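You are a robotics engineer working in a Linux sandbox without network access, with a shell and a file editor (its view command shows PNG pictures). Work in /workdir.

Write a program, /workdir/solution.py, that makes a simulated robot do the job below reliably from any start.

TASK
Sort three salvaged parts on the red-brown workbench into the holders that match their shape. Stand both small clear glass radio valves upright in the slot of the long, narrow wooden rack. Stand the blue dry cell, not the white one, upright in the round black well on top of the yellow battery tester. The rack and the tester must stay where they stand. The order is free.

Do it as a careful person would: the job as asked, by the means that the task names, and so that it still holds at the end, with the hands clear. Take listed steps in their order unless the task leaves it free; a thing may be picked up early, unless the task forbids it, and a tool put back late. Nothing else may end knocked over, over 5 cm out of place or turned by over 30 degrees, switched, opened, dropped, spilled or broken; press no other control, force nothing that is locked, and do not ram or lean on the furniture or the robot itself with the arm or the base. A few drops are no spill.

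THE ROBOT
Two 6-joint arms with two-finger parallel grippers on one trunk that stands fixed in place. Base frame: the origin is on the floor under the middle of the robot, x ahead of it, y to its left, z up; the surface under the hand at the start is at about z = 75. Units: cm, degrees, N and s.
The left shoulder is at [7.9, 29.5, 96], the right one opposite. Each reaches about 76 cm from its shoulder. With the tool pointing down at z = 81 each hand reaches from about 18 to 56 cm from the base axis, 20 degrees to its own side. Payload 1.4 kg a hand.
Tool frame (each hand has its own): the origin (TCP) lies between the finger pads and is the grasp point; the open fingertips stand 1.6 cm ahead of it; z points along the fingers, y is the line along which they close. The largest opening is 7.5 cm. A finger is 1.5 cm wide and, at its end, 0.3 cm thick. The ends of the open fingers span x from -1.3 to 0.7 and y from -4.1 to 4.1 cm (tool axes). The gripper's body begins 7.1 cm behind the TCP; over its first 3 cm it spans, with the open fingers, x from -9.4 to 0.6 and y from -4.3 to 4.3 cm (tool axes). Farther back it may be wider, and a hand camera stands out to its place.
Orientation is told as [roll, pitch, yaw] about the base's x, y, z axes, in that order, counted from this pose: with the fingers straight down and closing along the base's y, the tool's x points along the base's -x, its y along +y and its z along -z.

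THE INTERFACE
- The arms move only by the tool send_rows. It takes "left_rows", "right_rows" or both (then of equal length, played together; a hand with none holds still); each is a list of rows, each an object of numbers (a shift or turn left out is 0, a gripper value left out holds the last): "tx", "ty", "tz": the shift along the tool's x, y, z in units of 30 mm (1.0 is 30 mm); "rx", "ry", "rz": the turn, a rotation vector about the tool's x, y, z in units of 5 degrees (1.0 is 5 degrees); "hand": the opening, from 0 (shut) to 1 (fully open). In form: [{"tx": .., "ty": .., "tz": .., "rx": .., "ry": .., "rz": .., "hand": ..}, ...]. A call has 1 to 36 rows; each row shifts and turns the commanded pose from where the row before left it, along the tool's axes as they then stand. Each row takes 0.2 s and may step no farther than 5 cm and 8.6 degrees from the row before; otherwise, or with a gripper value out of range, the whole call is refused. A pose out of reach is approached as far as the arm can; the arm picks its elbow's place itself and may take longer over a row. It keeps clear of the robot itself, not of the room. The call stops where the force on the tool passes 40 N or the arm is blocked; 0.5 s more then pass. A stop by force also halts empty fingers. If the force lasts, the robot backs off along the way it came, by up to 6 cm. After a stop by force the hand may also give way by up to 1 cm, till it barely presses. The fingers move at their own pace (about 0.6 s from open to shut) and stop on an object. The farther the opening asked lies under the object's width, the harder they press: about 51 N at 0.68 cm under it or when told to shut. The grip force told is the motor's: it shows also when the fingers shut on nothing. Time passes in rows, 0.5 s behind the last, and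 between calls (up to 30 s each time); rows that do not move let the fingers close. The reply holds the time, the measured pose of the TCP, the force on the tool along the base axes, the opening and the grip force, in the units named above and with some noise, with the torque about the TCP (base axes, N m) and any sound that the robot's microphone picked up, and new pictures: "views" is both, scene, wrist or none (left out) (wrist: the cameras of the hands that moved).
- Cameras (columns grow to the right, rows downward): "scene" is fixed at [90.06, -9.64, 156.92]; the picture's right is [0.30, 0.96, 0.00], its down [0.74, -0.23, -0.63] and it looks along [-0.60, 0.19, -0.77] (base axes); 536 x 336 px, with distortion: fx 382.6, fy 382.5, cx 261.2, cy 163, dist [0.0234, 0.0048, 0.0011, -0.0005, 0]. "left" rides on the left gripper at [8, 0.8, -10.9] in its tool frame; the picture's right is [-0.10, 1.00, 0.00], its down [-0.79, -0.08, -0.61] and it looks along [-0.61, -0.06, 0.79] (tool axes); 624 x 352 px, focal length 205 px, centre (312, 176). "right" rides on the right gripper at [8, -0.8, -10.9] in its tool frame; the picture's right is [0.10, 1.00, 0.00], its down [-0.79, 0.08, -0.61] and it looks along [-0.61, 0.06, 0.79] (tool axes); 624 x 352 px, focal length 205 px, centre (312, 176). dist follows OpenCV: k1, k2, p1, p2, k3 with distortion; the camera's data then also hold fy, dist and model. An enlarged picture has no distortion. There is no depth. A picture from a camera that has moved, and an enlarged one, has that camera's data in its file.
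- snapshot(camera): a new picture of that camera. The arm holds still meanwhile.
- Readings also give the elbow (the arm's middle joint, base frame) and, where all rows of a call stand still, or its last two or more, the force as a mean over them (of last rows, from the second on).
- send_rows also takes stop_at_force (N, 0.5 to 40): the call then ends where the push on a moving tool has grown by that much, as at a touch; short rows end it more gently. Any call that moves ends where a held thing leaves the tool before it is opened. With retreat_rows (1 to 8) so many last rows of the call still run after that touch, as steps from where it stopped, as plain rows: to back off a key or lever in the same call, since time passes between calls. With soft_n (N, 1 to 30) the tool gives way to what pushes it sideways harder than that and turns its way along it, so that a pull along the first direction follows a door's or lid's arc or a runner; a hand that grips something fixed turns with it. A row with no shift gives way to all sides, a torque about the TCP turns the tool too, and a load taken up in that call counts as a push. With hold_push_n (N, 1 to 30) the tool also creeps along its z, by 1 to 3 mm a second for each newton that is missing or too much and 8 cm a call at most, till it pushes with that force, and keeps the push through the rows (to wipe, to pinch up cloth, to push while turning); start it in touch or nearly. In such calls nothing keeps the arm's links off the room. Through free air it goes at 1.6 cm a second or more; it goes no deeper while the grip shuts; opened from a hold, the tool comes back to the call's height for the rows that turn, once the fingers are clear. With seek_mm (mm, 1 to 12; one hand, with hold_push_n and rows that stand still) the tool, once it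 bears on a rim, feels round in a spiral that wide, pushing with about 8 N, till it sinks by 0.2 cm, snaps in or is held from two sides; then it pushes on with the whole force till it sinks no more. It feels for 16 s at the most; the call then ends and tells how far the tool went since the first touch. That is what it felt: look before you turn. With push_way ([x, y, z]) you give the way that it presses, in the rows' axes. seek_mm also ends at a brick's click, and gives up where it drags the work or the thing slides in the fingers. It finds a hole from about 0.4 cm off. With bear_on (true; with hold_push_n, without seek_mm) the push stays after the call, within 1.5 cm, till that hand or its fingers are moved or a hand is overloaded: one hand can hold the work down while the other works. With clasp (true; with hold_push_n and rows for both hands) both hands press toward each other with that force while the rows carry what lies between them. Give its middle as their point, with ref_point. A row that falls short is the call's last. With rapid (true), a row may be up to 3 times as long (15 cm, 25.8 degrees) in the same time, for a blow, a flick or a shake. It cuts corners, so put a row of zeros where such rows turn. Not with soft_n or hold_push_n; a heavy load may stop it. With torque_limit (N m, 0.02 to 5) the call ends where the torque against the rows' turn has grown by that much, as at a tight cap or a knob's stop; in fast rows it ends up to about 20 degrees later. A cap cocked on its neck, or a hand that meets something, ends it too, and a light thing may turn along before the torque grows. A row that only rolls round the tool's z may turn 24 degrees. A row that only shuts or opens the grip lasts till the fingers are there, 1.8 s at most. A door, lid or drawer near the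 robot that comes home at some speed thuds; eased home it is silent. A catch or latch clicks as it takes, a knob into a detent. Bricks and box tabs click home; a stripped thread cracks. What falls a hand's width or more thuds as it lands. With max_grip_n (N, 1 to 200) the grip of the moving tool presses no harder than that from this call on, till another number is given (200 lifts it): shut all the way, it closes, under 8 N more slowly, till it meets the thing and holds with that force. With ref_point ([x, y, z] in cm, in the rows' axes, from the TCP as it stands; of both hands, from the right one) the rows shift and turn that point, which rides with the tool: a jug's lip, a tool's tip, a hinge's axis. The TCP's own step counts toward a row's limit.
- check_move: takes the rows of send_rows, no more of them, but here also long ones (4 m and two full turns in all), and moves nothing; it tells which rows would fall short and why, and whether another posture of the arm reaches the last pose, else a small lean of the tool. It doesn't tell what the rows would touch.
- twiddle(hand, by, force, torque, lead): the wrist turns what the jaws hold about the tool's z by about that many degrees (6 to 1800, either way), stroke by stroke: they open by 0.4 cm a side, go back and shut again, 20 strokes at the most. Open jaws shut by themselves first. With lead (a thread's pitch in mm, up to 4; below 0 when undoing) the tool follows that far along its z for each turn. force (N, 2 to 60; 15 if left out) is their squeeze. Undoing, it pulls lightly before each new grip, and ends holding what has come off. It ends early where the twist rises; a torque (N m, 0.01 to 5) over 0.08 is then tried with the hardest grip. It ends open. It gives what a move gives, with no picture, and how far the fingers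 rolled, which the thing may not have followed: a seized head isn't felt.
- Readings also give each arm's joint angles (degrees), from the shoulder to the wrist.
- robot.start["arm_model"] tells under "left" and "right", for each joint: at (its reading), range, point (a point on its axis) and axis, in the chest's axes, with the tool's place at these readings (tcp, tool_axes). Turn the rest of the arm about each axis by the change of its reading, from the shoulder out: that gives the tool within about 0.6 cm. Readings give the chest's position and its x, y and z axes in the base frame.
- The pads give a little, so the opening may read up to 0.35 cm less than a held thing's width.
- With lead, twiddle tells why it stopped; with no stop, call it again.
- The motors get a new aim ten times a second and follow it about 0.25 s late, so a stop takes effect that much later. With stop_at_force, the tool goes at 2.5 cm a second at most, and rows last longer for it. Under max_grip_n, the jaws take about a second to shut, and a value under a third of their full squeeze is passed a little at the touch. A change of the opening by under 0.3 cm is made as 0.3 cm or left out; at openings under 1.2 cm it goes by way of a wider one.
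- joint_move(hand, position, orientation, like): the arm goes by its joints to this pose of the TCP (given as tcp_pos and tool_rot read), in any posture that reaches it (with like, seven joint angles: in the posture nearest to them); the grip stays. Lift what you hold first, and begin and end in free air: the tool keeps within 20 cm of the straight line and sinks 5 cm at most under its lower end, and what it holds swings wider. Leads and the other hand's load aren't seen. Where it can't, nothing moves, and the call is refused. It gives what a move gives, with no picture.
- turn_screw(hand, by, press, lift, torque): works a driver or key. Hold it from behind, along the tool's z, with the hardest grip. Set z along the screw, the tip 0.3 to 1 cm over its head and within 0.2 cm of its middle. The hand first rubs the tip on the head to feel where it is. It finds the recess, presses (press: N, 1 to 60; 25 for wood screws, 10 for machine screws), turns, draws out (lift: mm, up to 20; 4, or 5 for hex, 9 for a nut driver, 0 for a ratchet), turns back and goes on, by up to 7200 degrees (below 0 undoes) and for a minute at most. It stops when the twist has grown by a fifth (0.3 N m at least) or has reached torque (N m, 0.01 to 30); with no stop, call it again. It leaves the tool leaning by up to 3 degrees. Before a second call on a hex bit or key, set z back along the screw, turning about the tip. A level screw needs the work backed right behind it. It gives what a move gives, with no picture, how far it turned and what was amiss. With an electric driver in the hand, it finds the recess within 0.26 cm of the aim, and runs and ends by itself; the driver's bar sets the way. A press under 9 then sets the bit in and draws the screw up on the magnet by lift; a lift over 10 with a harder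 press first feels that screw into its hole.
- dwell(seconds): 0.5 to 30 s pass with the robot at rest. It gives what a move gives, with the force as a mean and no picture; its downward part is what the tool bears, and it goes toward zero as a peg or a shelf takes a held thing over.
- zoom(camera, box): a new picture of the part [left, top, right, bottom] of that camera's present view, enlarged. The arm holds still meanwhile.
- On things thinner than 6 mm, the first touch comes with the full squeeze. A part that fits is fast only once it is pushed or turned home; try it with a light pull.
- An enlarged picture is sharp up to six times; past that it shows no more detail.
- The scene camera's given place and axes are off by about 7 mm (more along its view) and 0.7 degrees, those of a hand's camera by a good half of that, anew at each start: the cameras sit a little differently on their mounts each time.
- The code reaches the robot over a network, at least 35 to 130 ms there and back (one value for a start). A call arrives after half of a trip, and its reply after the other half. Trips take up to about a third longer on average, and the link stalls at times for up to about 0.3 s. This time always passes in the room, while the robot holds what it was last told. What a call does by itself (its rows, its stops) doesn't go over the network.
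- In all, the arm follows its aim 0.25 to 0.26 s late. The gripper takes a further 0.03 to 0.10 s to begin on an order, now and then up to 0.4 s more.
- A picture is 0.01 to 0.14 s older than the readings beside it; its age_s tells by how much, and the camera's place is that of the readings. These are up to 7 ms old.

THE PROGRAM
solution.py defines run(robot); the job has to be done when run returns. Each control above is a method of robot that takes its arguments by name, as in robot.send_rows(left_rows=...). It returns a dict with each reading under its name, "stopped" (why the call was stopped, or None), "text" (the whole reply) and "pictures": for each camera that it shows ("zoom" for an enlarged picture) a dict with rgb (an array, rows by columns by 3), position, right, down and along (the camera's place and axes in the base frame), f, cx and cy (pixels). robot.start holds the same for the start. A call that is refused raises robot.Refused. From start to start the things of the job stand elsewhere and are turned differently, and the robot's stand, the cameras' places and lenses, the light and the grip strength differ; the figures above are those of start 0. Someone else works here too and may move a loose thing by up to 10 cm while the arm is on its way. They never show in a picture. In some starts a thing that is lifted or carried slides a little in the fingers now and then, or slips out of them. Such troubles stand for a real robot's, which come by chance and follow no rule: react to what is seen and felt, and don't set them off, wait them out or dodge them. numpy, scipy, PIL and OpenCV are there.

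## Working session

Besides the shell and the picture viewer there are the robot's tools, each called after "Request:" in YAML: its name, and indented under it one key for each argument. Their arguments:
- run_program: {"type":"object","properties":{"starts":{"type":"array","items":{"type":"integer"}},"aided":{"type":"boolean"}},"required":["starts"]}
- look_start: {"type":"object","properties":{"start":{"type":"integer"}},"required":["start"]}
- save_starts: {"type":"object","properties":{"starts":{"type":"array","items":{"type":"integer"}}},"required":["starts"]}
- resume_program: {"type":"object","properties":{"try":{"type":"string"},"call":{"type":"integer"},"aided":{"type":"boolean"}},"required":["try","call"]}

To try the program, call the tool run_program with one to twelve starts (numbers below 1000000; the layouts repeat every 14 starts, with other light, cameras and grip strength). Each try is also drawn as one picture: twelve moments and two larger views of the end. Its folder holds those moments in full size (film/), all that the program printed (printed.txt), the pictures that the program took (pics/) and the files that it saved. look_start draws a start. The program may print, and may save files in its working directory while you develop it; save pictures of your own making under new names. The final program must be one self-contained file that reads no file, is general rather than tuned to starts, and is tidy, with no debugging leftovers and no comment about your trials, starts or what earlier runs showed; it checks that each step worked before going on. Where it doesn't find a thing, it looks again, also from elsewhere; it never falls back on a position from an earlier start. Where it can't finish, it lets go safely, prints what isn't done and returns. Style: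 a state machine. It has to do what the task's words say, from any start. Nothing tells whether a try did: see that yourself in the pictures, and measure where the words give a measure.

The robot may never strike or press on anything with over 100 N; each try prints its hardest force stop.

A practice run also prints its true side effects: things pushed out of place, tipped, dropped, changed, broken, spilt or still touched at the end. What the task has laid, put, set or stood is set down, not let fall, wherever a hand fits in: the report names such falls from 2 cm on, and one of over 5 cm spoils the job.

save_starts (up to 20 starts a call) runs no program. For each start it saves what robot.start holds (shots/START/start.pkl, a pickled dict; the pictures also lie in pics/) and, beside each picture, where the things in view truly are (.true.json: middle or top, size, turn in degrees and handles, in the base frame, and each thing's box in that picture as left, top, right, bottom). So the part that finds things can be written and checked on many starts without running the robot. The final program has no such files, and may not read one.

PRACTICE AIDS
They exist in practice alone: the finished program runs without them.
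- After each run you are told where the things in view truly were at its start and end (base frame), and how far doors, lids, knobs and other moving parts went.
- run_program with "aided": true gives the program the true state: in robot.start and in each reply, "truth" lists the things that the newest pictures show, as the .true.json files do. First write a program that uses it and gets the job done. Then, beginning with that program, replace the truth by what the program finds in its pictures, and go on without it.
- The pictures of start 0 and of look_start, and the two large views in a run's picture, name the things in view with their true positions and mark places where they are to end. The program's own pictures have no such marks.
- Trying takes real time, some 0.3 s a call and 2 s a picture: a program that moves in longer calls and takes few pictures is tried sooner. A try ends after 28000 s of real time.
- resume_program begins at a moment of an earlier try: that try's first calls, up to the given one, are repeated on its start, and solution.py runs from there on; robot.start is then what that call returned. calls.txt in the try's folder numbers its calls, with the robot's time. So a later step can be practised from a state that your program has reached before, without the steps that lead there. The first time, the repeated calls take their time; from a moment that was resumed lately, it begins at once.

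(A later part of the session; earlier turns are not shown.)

View /workdir/dev/m0.png

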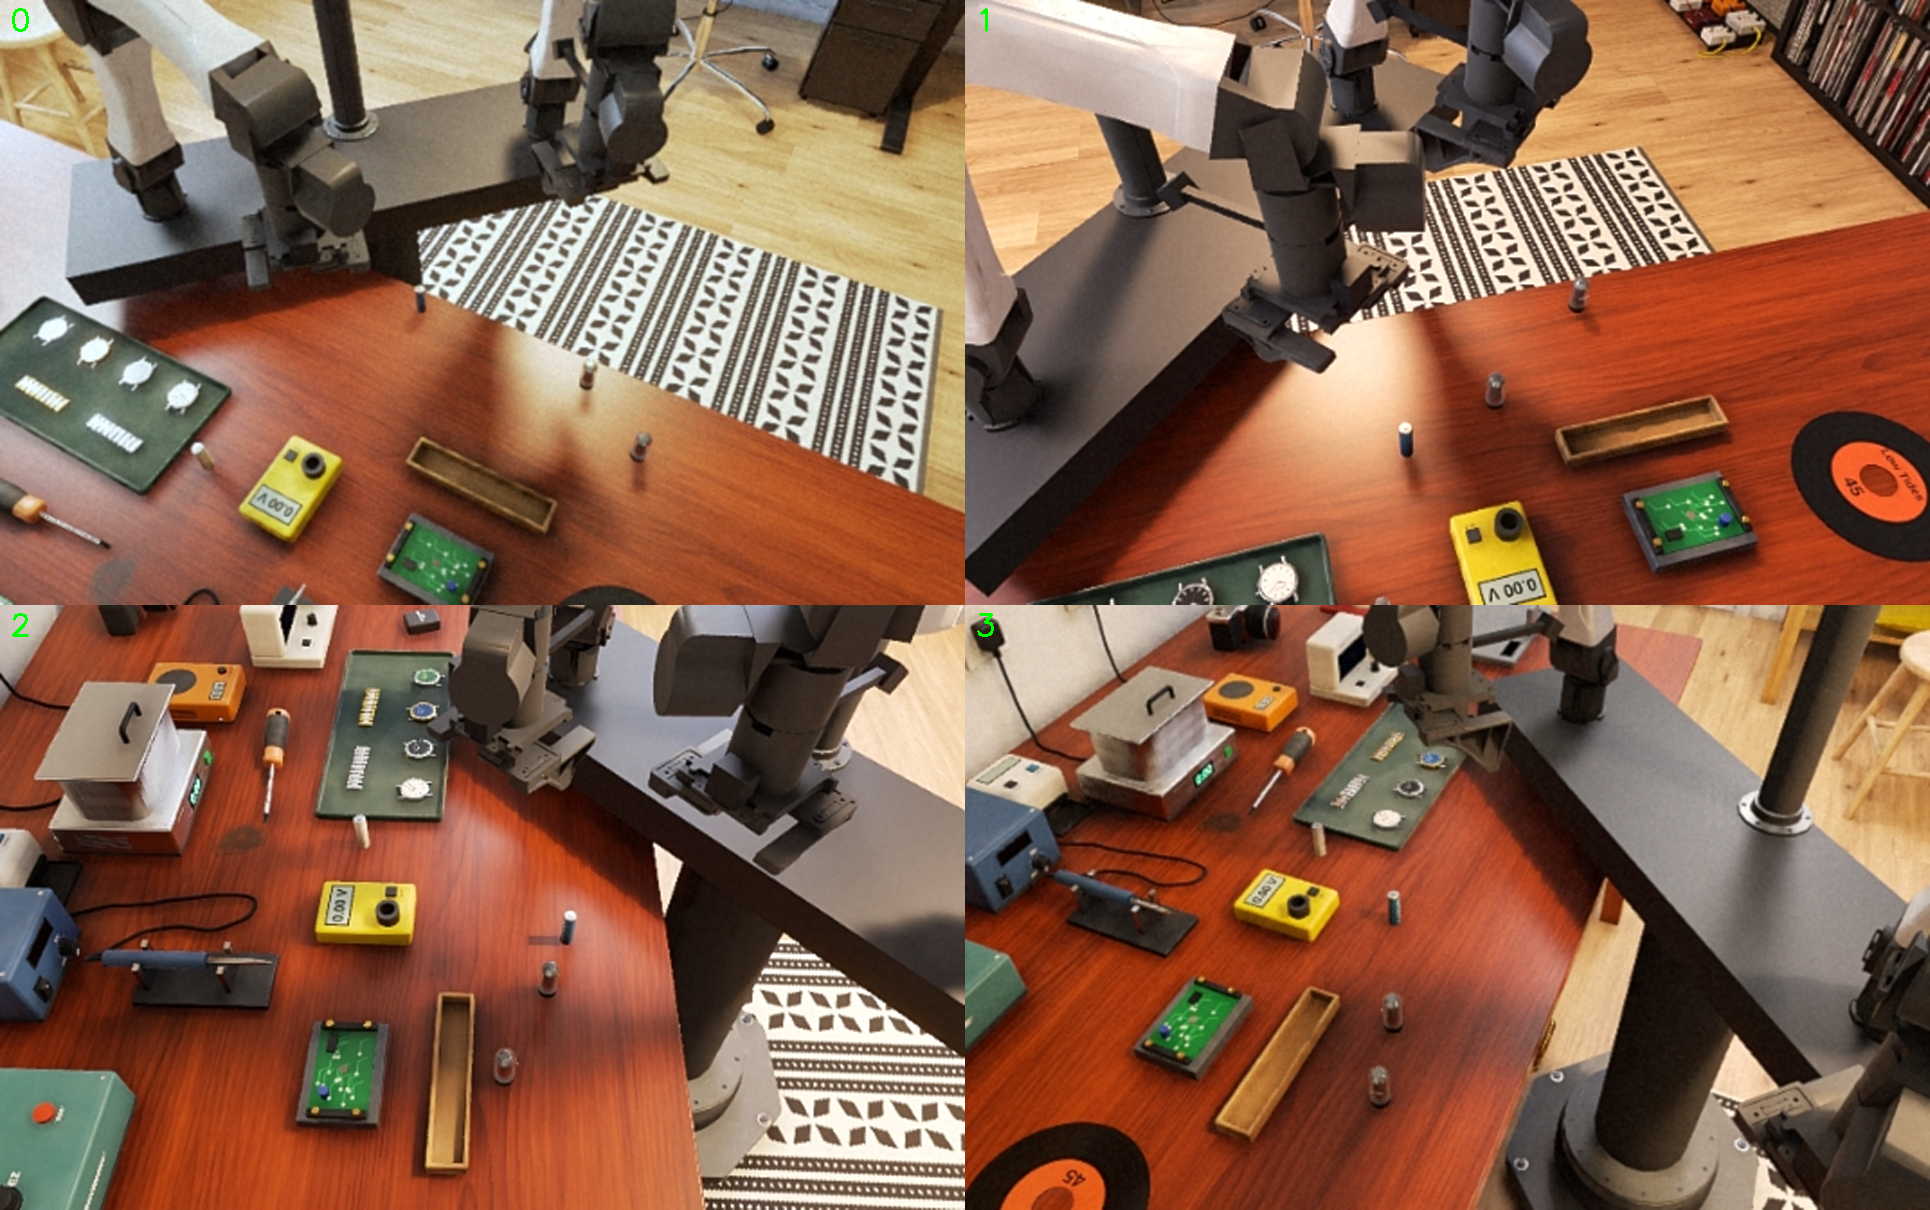

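View /workdir/dev/m1.png

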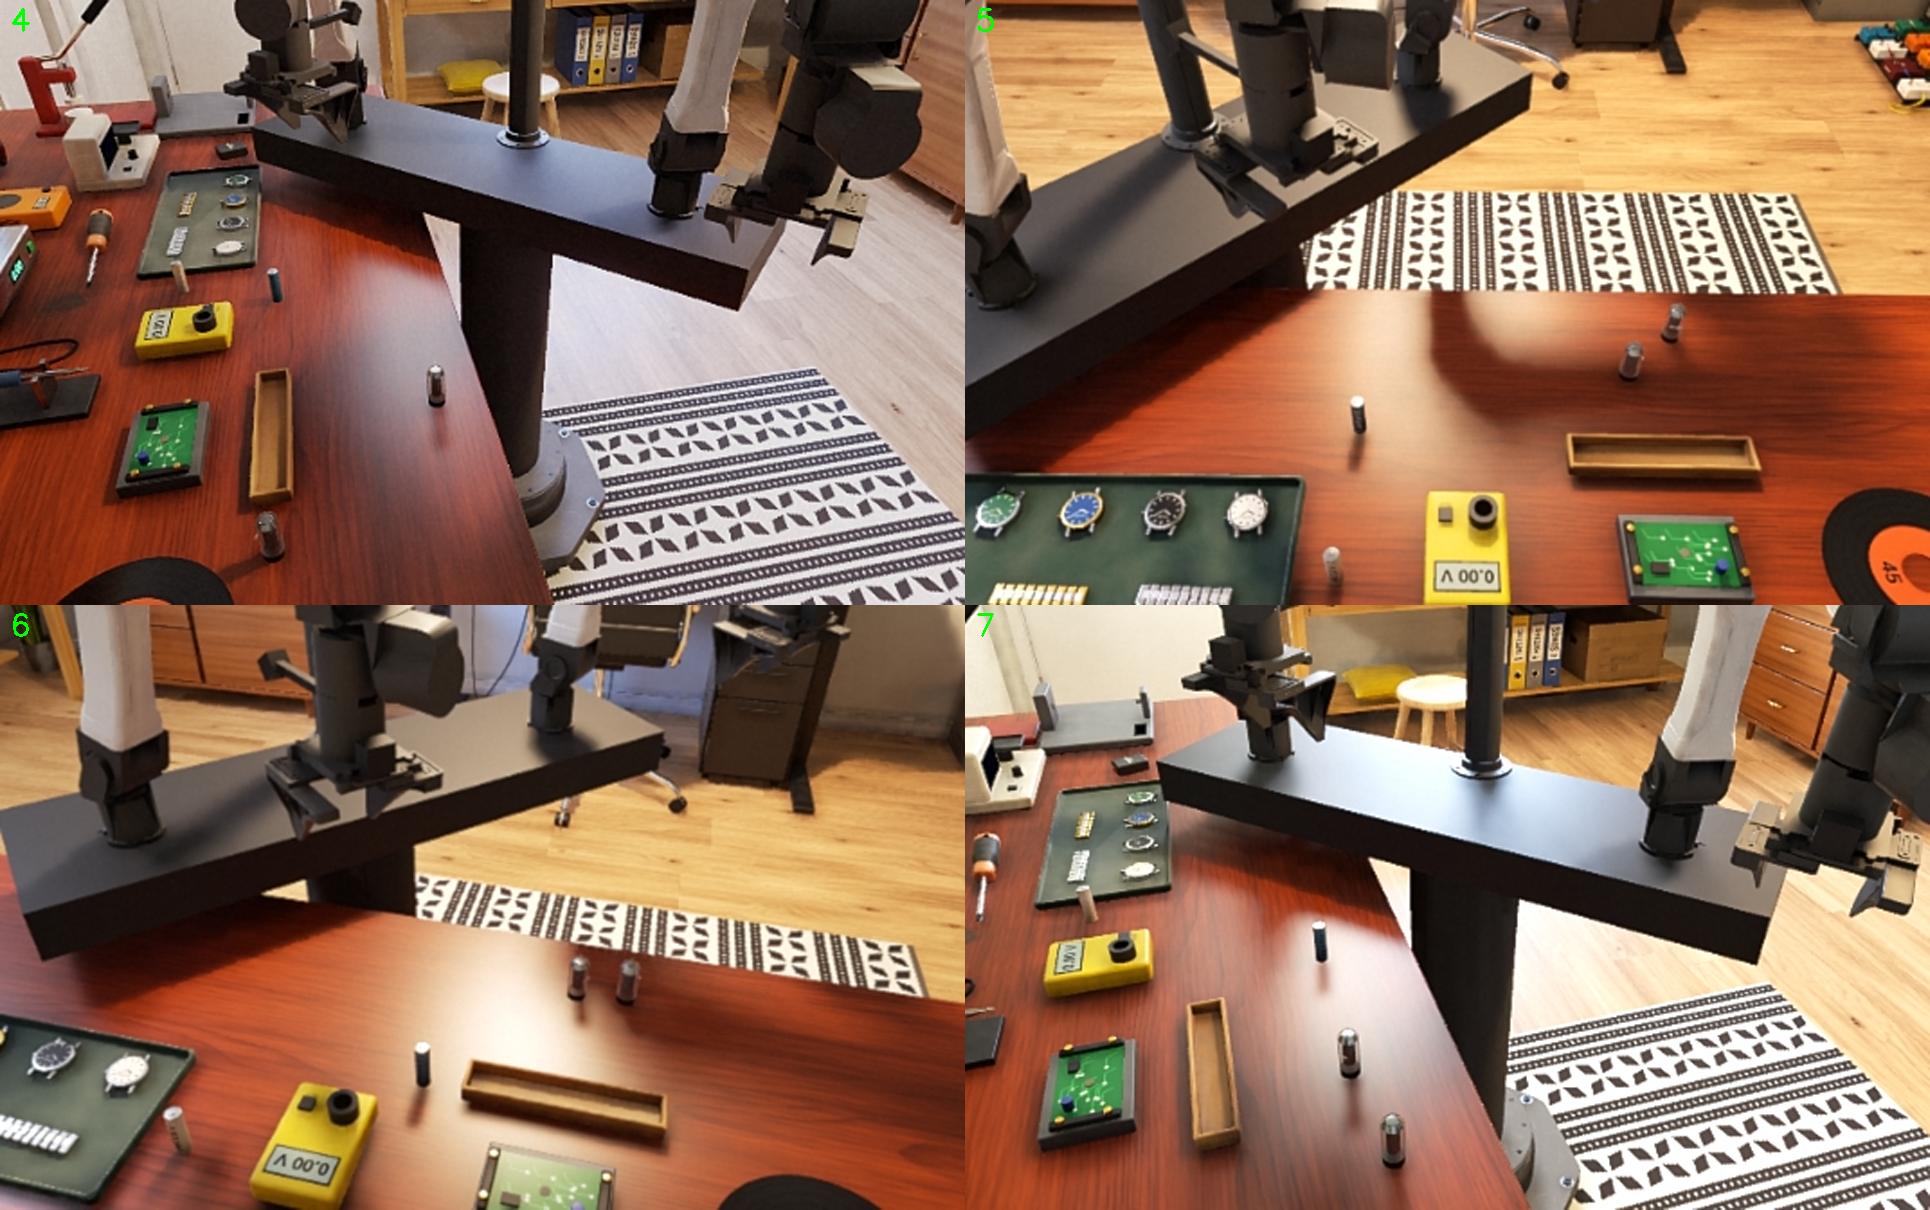

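View /workdir/dev/m2.png

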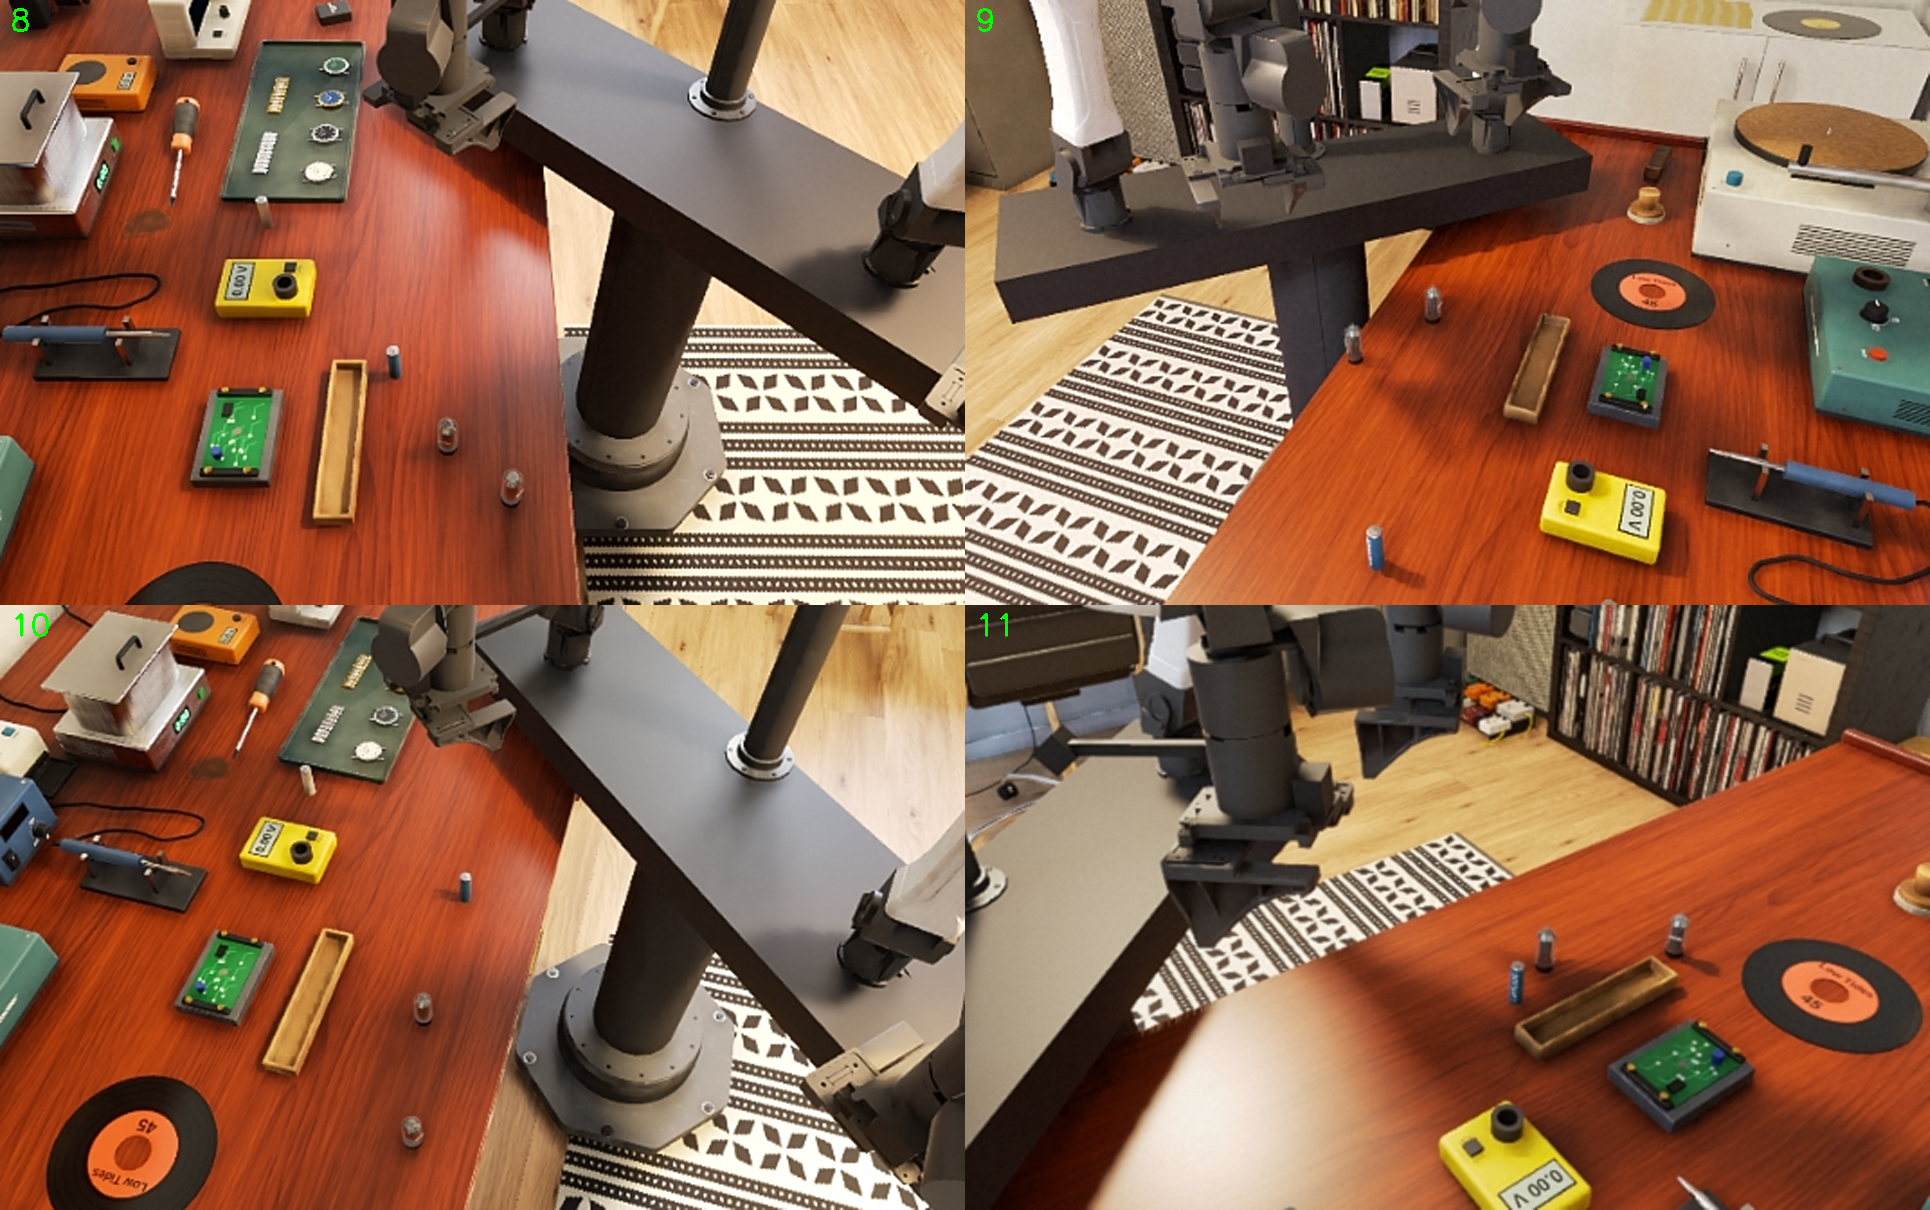

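```bash
cd /workdir; cat > dev/base.py <<'E'
import numpy as np, cv2, pickle, time
from scipy.spatial.transform import Rotation as Rot
R0=np.diag([-1.,1,-1])
def toolR(rpy): return Rot.from_euler('xyz',rpy,degrees=True).as_matrix()@R0
def ori(yaw,lean): return toolR([0,-lean,yaw])
class Rec:
    def __init__(s,robot): s.r=robot; s.log=[('start',{},robot.start)]; s.last=robot.start; s.cmd={h:s.pose(h) for h in('left','right')}
    def pose(s,h): return np.array(s.last[h+'_tcp_pos']),toolR(s.last[h+'_tool_rot'])
    def call(s,n,tag=None,**k):
        r=getattr(s.r,n)(**k); s.log.append((tag or n,k,r))
        if 'left_tcp_pos' in r: s.last=r
        return r
    def rows(s,h,p,R,hand=None,step=2.5,turn=6,still=0):
        p0,Ra=s.cmd[h]; p=np.array(p,float)
        rv=Rot.from_matrix(Ra.T@R).as_rotvec()
        n=int(max(1,np.ceil(np.linalg.norm(p-p0)/step),np.ceil(np.degrees(np.linalg.norm(rv))/turn)))
        rows=[];Rc=Ra
        for i in range(n):
            t=Rc.T@(p-p0)/n/3; r=np.degrees(rv)/n/5
            row=dict(tx=t[0],ty=t[1],tz=t[2],rx=r[0],ry=r[1],rz=r[2])
            if hand is not None: row['hand']=hand
            rows.append({k:float(v) for k,v in row.items()}); Rc=Rc@Rot.from_rotvec(rv/n).as_matrix()
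        return rows+[{'tx':0.}]*still
    def move(s,h,p,R,hand=None,step=2.5,still=0,tag=None,**k):
        rows=s.rows(h,p,R,hand,step,still=still)
        r=s.call('send_rows',tag,**{h+'_rows':rows},**k); s.cmd[h]=(np.array(p,float),R)
        q,Q=s.pose(h)
        print(f"{h} t={r['time']} cmd {np.round(p,2)} err {np.round(q-p,2)} rot {np.round(Rot.from_matrix(Q@R.T).as_rotvec(degrees=True),1)} F {r[h+'_force']} w {r[h+'_grip_width']} {r['stopped']}")
        return r
    def save(s): pickle.dump(s.log,open('log.pkl','wb'))
def proj(c,P):
    d=np.array(P,float)-c['position']; z=d@c['along']
    return np.stack([c['cx']+c['f']*(d@c['right'])/z,c['cy']+c['f']*(d@c['down'])/z],-1)
def box(c,P,k):
    u,v=proj(c,P); H,W=c['rgb'].shape[:2]; w,h=W/k,H/k
    l=int(np.clip(u-w/2,0,W-w)); t=int(np.clip(v-h/2,0,H-h)); return [l,t,int(l+w),int(t+h)]
E
cat dev/base.py > solution.py; cat >> solution.py <<'E'
def run(robot):
    s=Rec(robot); T=robot.start['truth']
    T=T['things'] if isinstance(T,dict) else T
    sc=robot.start['pictures']['scene']
    g=lambda n:[t for t in T if t['name']==n]
    cell=np.array(g('dry cell')[0]['centre']); 
    cell=np.array(min((t['centre'] for t in g('dry cell')),key=lambda c:-c[1]))
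    well=np.array(g('battery tester well')[0]['top']); v=np.array(g('output valve')[0]['centre'])
    for P in (cell,well,v):
        r=s.call('zoom',camera='scene',box=box(sc,P,6))
    print(r['text']); print({k:(x if k!='rgb' else x.shape) for k,x in r['pictures']['zoom'].items()}); print(r.keys())
    r=s.call('zoom',camera='scene',box=[100,100,180,180]); print({k:(x if k!='rgb' else x.shape) for k,x in r['pictures']['zoom'].items()})
    r=s.call('zoom',camera='scene',box=[100,100,120,110]); print({k:(x if k!='rgb' else x.shape) for k,x in r['pictures']['zoom'].items()})
    h='left'; yaw=np.degrees(np.arctan2(v[1]-30,v[0]-6)); R=ori(yaw,25)
    r=s.move(h,v+[0,0,12],R,views='both'); print(r['text'])
    for i in range(3): s.move(h,v+[0,0,12],R)
    s.move(h,v+[0,0,6],R,views='both')
    r=s.call('zoom',camera=h,box=[234,132,390,220]); print({k:(x if k!='rgb' else x.shape) for k,x in r['pictures']['zoom'].items()})
    for d in ([.1,0,0],[.2,0,0],[.3,0,0],[.4,0,0],[.5,0,0],[.5,.1,0],[.5,.2,0],[.5,.3,0],[.5,.4,0],[.5,.4,.1],[.5,.4,.2],[.5,.4,.3],[.5,.4,.5],[.5,.4,1],[.5,.4,.8],[.5,.4,.6],[.5,.4,.4],[0,0,0]):
        s.move(h,v+[0,0,6]+d,R)
    s.move(h,v+[0,0,6],R,hand=0,still=4,views='both')
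    r=s.call('zoom',camera=h,box=[234,132,390,220])
    s.move(h,v+[0,0,6],R,hand=.5,still=4,views='wrist')
    r=s.call('zoom',camera=h,box=[234,132,390,220])
    h='right'; yaw=np.degrees(np.arctan2(well[1]+30,well[0]-6)); R=ori(yaw,25)
    s.move(h,well+[0,0,14],R,views='both')
    s.move(h,well+[0,0,7],R,views='both')
    r=s.call('zoom',camera=h,box=[234,162,390,250])
    r=s.call('check_move',right_rows=s.rows(h,well+[30,0,7],R,step=4)); print(r)
    s.save()
E
```

```text
(no output)
```

Request:
run_program:
  starts: [0]
  aided: true

```text
start 0: the program ran to its end; ended at 29 s after 37 calls; force stops 0; side effects: none; picture: runs/002_start0/film.png
truly, at the start (base frame, cm): preamp valve middle [59.3, 22.8, 77.7], turned -111.0 degrees; valve rack top [57.3, 2.1, 75.5], turned 45.0 degrees; output valve middle [47.5, 20.8, 77.7], turned -166.0 degrees; dry cell middle [28.0, 2.5, 77.4], turned -133.0 degrees; battery tester well top [50.0, -16.8, 78.0], turned -135.0 degrees; battery tester test button middle [47.5, -19.2, 78.3], slid to -0.0 (shut 0.0, open 0.2); battery tester middle [50.9, -19.8, 77.3], turned -135.0 degrees; watch head middle [33.2, -32.0, 75.9], turned -124.0 degrees; dry cell middle [43.8, -29.7, 77.4], turned -15.0 degrees; cherry bench middle drawer middle [40.1, -8.3, 64.2], slid to 0.0 (shut 0.0, open 32.0); watch head middle [27.6, -37.6, 75.9], turned -135.0 degrees; valve rack middle [57.3, 2.1, 75.9], turned 45.0 degrees; watch bracelet middle [36.0, -40.7, 75.8], turned -47.0 degrees; watch head middle [21.9, -43.3, 75.9], turned -124.0 degrees; watch tray middle [27.2, -44.2, 75.6], turned -135.0 degrees; fuzz circuit board clamped in its holder middle [65.1, -5.7, 76.6], turned -135.0 degrees
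truly, at the end (base frame, cm): preamp valve middle [59.3, 22.8, 77.7], turned -111.0 degrees; valve rack top [57.3, 2.1, 75.5], turned 45.0 degrees; output valve middle [47.5, 20.8, 77.7], turned -166.0 degrees; dry cell middle [28.0, 2.5, 77.4], turned -133.0 degrees; battery tester well top [50.0, -16.8, 78.0], turned -135.0 degrees; battery tester test button middle [47.5, -19.2, 78.3], slid to -0.0 (shut 0.0, open 0.2); battery tester middle [50.9, -19.8, 77.3], turned -135.0 degrees; dry cell middle [43.8, -29.7, 77.4], turned -15.0 degrees; fuzz circuit board clamped in its holder middle [65.1, -5.7, 76.6], turned -135.0 degrees; valve rack middle [57.3, 2.1, 75.9], turned 45.0 degrees; soldering iron rest middle [69.3, -25.5, 77.6], turned -135.0 degrees; watch head middle [33.2, -32.0, 75.9], turned -124.0 degrees; cherry bench middle drawer middle [40.1, -8.3, 64.2], slid to 0.0 (shut 0.0, open 32.0); soldering iron middle [70.0, -26.2, 79.4], turned -135.0 degrees; soldering iron cord middle [69.3, -36.4, 75.7]; watch bracelet middle [36.0, -40.7, 75.8], turned -47.0 degrees
truly, parts that move: battery tester test button slides from 0 (shut) to 2 (open) mm: -0 at the start, -0 to -0 on the way, -0 at the end; cherry bench middle drawer slides from 0 (shut) to 320 (open) mm: 0 at the start, 0 to 0 on the way, 0 at the end
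ches the last pose from here)", 'right hand would fall short': "row 4, 5, 6, 7, 8 (row 4: the arm can't take that pose from this posture; short by 2.3 cm and 0.0 degrees; no clear posture reaches the last pose from here)", 'truth': [{'name': 'preamp valve', 'centre': [59.3, 22.8, 77.7], 'size': [2.1, 2.1, 5.5], 'yaw': -111.0, 'tilt': 0, 'foot_top_z': [75.0, 80.5]}, {'name': 'valve rack', 'top': [57.3, 2.1, 75.5], 'size': [17.8, 2.8], 'yaw': 45.0}, {'name': 'output valve', 'centre': [47.5, 20.8, 77.7], 'size': [2.1, 2.1, 5.5], 'yaw': -166.0, 'tilt': 0, 'foot_top_z': [75.0, 80.5]}, {'name': 'dry cell', 'centre': [28.0, 2.5, 77.4], 'size': [1.4, 1.4, 4.9], 'yaw': -133.0, 'tilt': 0, 'foot_top_z': [75.0, 79.9]}, {'name': 'battery tester well', 'top': [50.0, -16.8, 78.0], 'size': [1.8, 1.8], 'yaw': -135.0}, {'name': 'battery tester test button', 'centre': [47.5, -19.2, 78.3], 'handles': [[47.5, -19.2, 78.5]], 'moves': 'slides', 'axis': [0.0, 0.0, -1.0], 'now': -0.0, 'shut_open': [0.0, 0.2]}, {'name': 'battery tester', 'centre': [50.9, -19.8, 77.3], 'size': [7.5, 11.0, 4.6], 'yaw': -135.0, 'tilt': 0, 'foot_top_z': [75.0, 79.6]}, {'name': 'dry cell', 'centre': [43.8, -29.7, 77.4], 'size': [1.4, 1.4, 4.9], 'yaw': -15.0, 'tilt': 0, 'foot_top_z': [75.0, 79.9]}, {'name': 'fuzz circuit board clamped in its holder', 'centre': [65.1, -5.7, 76.6], 'size': [11.0, 8.0, 3.2], 'yaw': -135.0, 'tilt': 0, 'foot_top_z': [75.0, 78.2]}, {'name': 'valve rack', 'centre': [57.3, 2.1, 75.9], 'size': [19.0, 4.0, 1.8], 'yaw': 45.0, 'tilt': 0, 'foot_top_z': [75.0, 76.8]}, {'name': 'soldering iron rest', 'centre': [69.3, -25.5, 77.6], 'size': [7.0, 15.0, 5.2], 'yaw': -135.0, 'tilt': 0, 'foot_top_z': [75.0, 80.2]}, {'name': 'watch head', 'centre': [33.2, -32.0, 75.9], 'size': [3.8, 4.8, 0.9], 'yaw': -124.0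, 'tilt': 0, 'foot_top_z': [75.5, 76.4]}, {'name': 'cherry bench middle drawer', 'centre': [40.1, -8.3, 64.2], 'handles': [[26.5, 5.3, 66.5]], 'moves': 'slides', 'axis': [-0.71, 0.71, 0.0], 'now': 0.0, 'shut_open': [0.0, 32.0]}, {'name': 'soldering iron', 'centre': [70.0, -26.2, 79.4], 'size': [1.8, 18.0, 1.8], 'yaw': -135.0, 'tilt': 1, 'foot_top_z': [78.5, 80.3]}, {'name': 'soldering iron cord', 'centre': [69.3, -36.4, 75.7], 'corners': [[77.6, -33.5, 79.3], [60.0, -30.4, 75.3], [59.5, -32.6, 75.3], [78.8, -44.3, 76.5]], 'top_z': 79.5}, {'name': 'watch bracelet', 'centre': [36.0, -40.7, 75.8], 'size': [2.0, 8.4, 0.6], 'yaw': -47.0, 'tilt': 0, 'foot_top_z': [75.5, 76.1]}], 'pictures': {}}
```

```bash
cd /workdir; ls runs/002_start0 runs/002_start0/pics; cut -c1-600 runs/002_start0/printed.txt | head -90; cat runs/002_start0/calls.txt | cut -c1-150| head -12
```

```text
runs/002_start0:
calls.txt
film
film.png
log.pkl
pics
printed.txt
solution.py

runs/002_start0/pics:
000_left.json
000_left.png
000_right.json
000_right.png
000_scene.json
000_scene.png
001_zoom.json
001_zoom.png
002_zoom.json
002_zoom.png
003_zoom.json
003_zoom.png
004_zoom.json
004_zoom.png
005_zoom.json
005_zoom.png
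006_left.json
006_left.png
006_scene.json
006_scene.png
010_left.json
010_left.png
010_scene.json
010_scene.png
011_zoom.json
011_zoom.png
032_left.json
032_left.png
032_scene.json
032_scene.png
033_zoom.json
033_zoom.png
034_left.json
034_left.png
035_zoom.json
035_zoom.png
036_right.json
036_right.png
036_scene.json
036_scene.png
037_right.json
037_right.png
037_scene.json
037_scene.png
038_zoom.json
038_zoom.png
5.93 times; it has an f, cx and cy of its own
{'position': array([ 90.06,  -9.64, 156.92]), 'right': array([0.2952, 0.9554, 0.    ]), 'down': array([ 0.7404, -0.2288, -0.632 ]), 'along': array([-0.6039,  0.1866, -0.7749]), 'f': 2268.9, 'cx': -130.4, 'cy': -112.5, 'age_s': 0.088, 'rgb': (332, 536, 3)}
dict_keys(['stopped', 'text', '5.93 times; it has an f, cx and cy of its own', 'truth', 'pictures'])
{'position': array([ 90.06,  -9.64, 156.92]), 'right': array([0.2952, 0.9554, 0.    ]), 'down': array([ 0.7404, -0.2288, -0.632 ]), 'along': array([-0.6039,  0.1866, -0.7749]), 'f': 1588.9, 'cx': 769.4, 'cy': 261.3, 'age_s': 0.055, 'rgb': (332, 536, 3)}
{'position': array([ 90.06,  -9.64, 156.92]), 'right': array([0.2952, 0.9554, 0.    ]), 'down': array([ 0.7404, -0.2288, -0.632 ]), 'along': array([-0.6039,  0.1866, -0.7749]), 'f': 5873.0, 'cx': 2577.8, 'cy': 1054.0, 'age_s': 0.079, 'rgb': (332, 536, 3)}
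left t=2.6 cmd [47.5 20.8 89.7] err [-0.04 -0.23  0.59] rot [ 0.1 -0.5  0.3] F [-2.0, 0.5, 1.6] w 7.49 None
time: 2.6
left_tcp_pos: [47.46, 20.57, 90.29]
left_tool_rot: [0.2, -25.5, -12.3]
left_force: [-2.0, 0.5, 1.6]
left_ft_torque: [0.01, 0.07, 0.01]
left_grip_width: 7.49
left_finger_force: 0.0
left_joint angles: [12.9, 21.8, 0.0, 97.2, 35.5, 90.5, 0.6]
left_elbow: [17.49, 27.38, 120.51]
right_tcp_pos: [31.4, -10.94, 96.18]
right_tool_rot: [0.6, 0.1, 0.1]
right_force: [0.7, 0.3, 0.3]
right_ft_torque: [-0.02, -0.01, 0.01]
right_grip_width: 7.49
right_finger_force: 0.2
right_joint angles: [32.4, 17.8, 0.0, 88.1, 73.9, 89.5, 32.3]
right_elbow: [14.51, -24.6, 121.1]
left joints allow a turn about the tool's z of: [120.0, -120.0]
chest position: [-0.0, -0.0, 96.0]
chest axes: [[1.0, 0.0, 0.0], [0.0, 1.0, 0.0], [0.0, 0.0, 1.0]]
left t=3.6 cmd [47.5 20.8 89.7] err [-0.05 -0.22  0.59] rot [ 0.1 -0.5  0.3] F [-2.1, -0.6, 1.5] w 7.49 None
left t=4.4 cmd [47.5 20.8 89.7] err [-0.05 -0.22  0.58] rot [ 0.1 -0.5  0.3] F [-1.4, -0.8, 2.5] w 7.49 None
left t=5.2 cmd [47.5 20.8 89.7] err [-0.05 -0.22  0.58] rot [ 0.1 -0.5  0.3] F [-0.6, 0.3, 1.4] w 7.49 None
left t=6.4 cmd [47.5 20.8 83.7] err [ 0.15 -0.14  0.59] rot [ 0.1 -0.4  0.3] F [-0.4, -0.3, 2.5] w 7.49 None
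{'position': array([36.08, 23.82, 90.88]), 'right': array([0.2971, 0.9537, 0.0462]), 'down': array([ 0.4209, -0.1742,  0.8902]), 'along': array([ 0.8571, -0.2451, -0.4532]), 'f': 821.6, 'cx': 312.0, 'cy': 176.0, 'age_s': 0.026, 'rgb': (352, 624, 3)}
left t=7.3 cmd [47.6 20.8 83.7] err [ 0.02 -0.13  0.45] rot [ 0.1 -0.2  0.3] F [-4.0, 0.4, 0.2] w 7.49 None
left t=8.1 cmd [47.7 20.8 83.7] err [-0.08 -0.13  0.45] rot [ 0.1 -0.2  0.3] F [-2.2, 0.6, 1.1] w 7.49 None
left t=8.9 cmd [47.8 20.8 83.7] err [-0.27 -0.14  0.19] rot [0.3 0.1 0.3] F [-5.4, 1.2, -1.4] w 7.49 None
left t=9.7 cmd [47.9 20.8 83.7] err [-0.29 -0.05  0.11] rot [0.3 0.1 0.3] F [-3.8, -0.1, 0.1] w 7.49 None
left t=10.5 cmd [48.  20.8 83.7] err [-0.2  -0.13  0.22] rot [ 0.2 -0.2  0.3] F [-6.1, 1.1, 0.6] w 7.49 None
left t=11.3 cmd [48.  20.9 83.7] err [-0.14 -0.15  0.27] rot [ 0.2 -0.2  0.3] F [-3.9, 0.3, 0.8] w 7.49 None
left t=12.1 cmd [48.  21.  83.7] err [-0.13 -0.17  0.27] rot [ 0.2 -0.2  0.3] F [-3.5, 0.0, -0.2] w 7.49 None
left t=12.9 cmd [48.  21.1 83.7] err [-0.1  -0.08  0.27] rot [ 0.3 -0.2  0.5] F [-2.2, 0.0, 0.3] w 7.49 None
left t=13.7 cmd [48.  21.2 83.7] err [-0.07 -0.09  0.26] rot [ 0.3 -0.2  0.5] F [-3.2, 0.0, 0.8] w 7.49 None
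left t=14.5 cmd [48.  21.2 83.8] err [-0.07 -0.09  0.17] rot [ 0.3 -0.2  0.5] F [-1.7, -0.2, 0.2] w 7.49 None
left t=15.3 cmd [48.  21.2 83.9] err [-0.09 -0.08  0.08] rot [ 0.3 -0.2  0.5] F [-2.1, -0.6, -0.5] w 7.49 None
left t=16.1 cmd [48.  21.2 84. ] err [-0.08 -0.08 -0.02] rot [ 0.3 -0.2  0.5] F [-1.6, 0.0, 0.3] w 7.49 None
left t=16.9 cmd [48.  21.2 84.2] err [-0.11 -0.07 -0.13] rot [0.4 0.  0.5] F [-2.9, -0.4, -0.5] w 7.49 None
left t=17.7 cmd [48.  21.2 84.7] err [-0.21 -0.05 -0.49] rot [0.5 0.4 0.5] F [-1.6, 0.3, -3.4] w 7.49 None
left t=18.5 cmd [48.  21.2 84.5] err [-0.22 -0.04 -0.29] rot [0.5 0.5 0.5] F [-0.6, 0.1, 0.1] w 7.49 None
left t=19.3 cmd [48.  21.2 84.3] err [-0.22 -0.04 -0.11] rot [0.5 0.5 0.5] F [0.2, -0.5, 0.5] w 7.49 None
left t=20.1 cmd [48.  21.2 84.1] err [-0.14 -0.04  0.09] rot [0.4 0.3 0.5] F [0.3, -1.2, 0.9] w 7.49 None
left t=20.9 cmd [47.5 20.8 83.7] err [0.02 0.15 0.  ] rot [0.4 0.3 0.4] F [1.9, 0.8, 0.5] w 7.49 None
left t=22.9 cmd [47.5 20.8 83.7] err [ 0.    0.07 -0.1 ] rot [0.1 0.4 0.2] F [1.5, -0.4, 0.0] w 0.0 None
left t=24.8 cmd [47.5 20.8 83.7] err [ 0.04  0.07 -0.1 ] rot [0.  0.2 0.2] F [2.1, -0.1, 0.2] w 3.81 None
right t=27.1 cmd [ 50.  -16.8  92. ] err [-0.35 -0.03  0.15] rot [-0.5  0.3 -0.4] F [-7.2, 0.0, -1.4] w 7.49 None
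right t=28.3 cmd [ 50.  -16.8  85. ] err [0.08 0.12 0.59] rot [-0.2 -0.5 -0.4] F [0.8, -0.2, 1.6] w 7.49 None
{'stopped': None, 'text': "right hand would fall short: row 4, 5, 6, 7, 8 (row 4: the arm can't take that pose from this posture; short by 2.3 cm and 0.0 degrees; no clear posture reaches the last pose from here)", 'right hand would fall short': "row 4, 5, 6, 7, 8 (row 4: the arm can't take that pose from this posture; short by 2.3 cm and 0.0 degrees; no clear posture reaches the last pose from here)", 'truth': [{'name': 'preamp valve', 'centre': [59.3, 22.8, 77.7], 'size': [2.1, 2.1, 5.5], 'yaw': -111.0, 'tilt': 0, 'foot_top_z': [75.0, 80.5]}, {'name': 'valve rack', 'top': [57.3, 2.1, 75.5], 
1 0.1 s zoom
2 0.2 s zoom
3 0.3 s zoom
4 0.4 s zoom
5 0.5 s zoom
6 2.6 s send_rows
7 3.6 s send_rows
8 4.4 s send_rows
9 5.2 s send_rows
10 6.4 s send_rows
11 6.5 s zoom
12 7.3 s send_rows
```

```bash
cd /workdir; cat > dev/tile.py <<'E'
import sys,cv2,numpy as np
def tile(ims,cols=3,w=624,h=352):
    out=[]
    for im in ims:
        s=min(w/im.shape[1],h/im.shape[0]); im=cv2.resize(im,None,fx=s,fy=s,interpolation=cv2.INTER_AREA if s<1 else cv2.INTER_CUBIC)
        c=np.zeros((h,w,3),np.uint8); c[:im.shape[0],:im.shape[1]]=im[:h,:w]; out.append(c)
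    while len(out)%cols: out.append(np.zeros((h,w,3),np.uint8))
    return np.vstack([np.hstack(out[i:i+cols]) for i in range(0,len(out),cols)])
if __name__=='__main__':
    d=sys.argv[1]; ims=[]
    for n in sys.argv[3:]:
        im=cv2.imread(f'{d}/pics/{n}.png'); cv2.putText(im,n,(5,15),0,.5,(0,255,0),1); ims.append(im)
    cv2.imwrite('dev/v.png',tile(ims,int(sys.argv[2])))
E
python3 dev/tile.py runs/002_start0 3 001_zoom 002_zoom 003_zoom 006_left 010_left 011_zoom 032_left 033_zoom 035_zoom 037_right 038_zoom 037_scene
```

```text
(no output)
```

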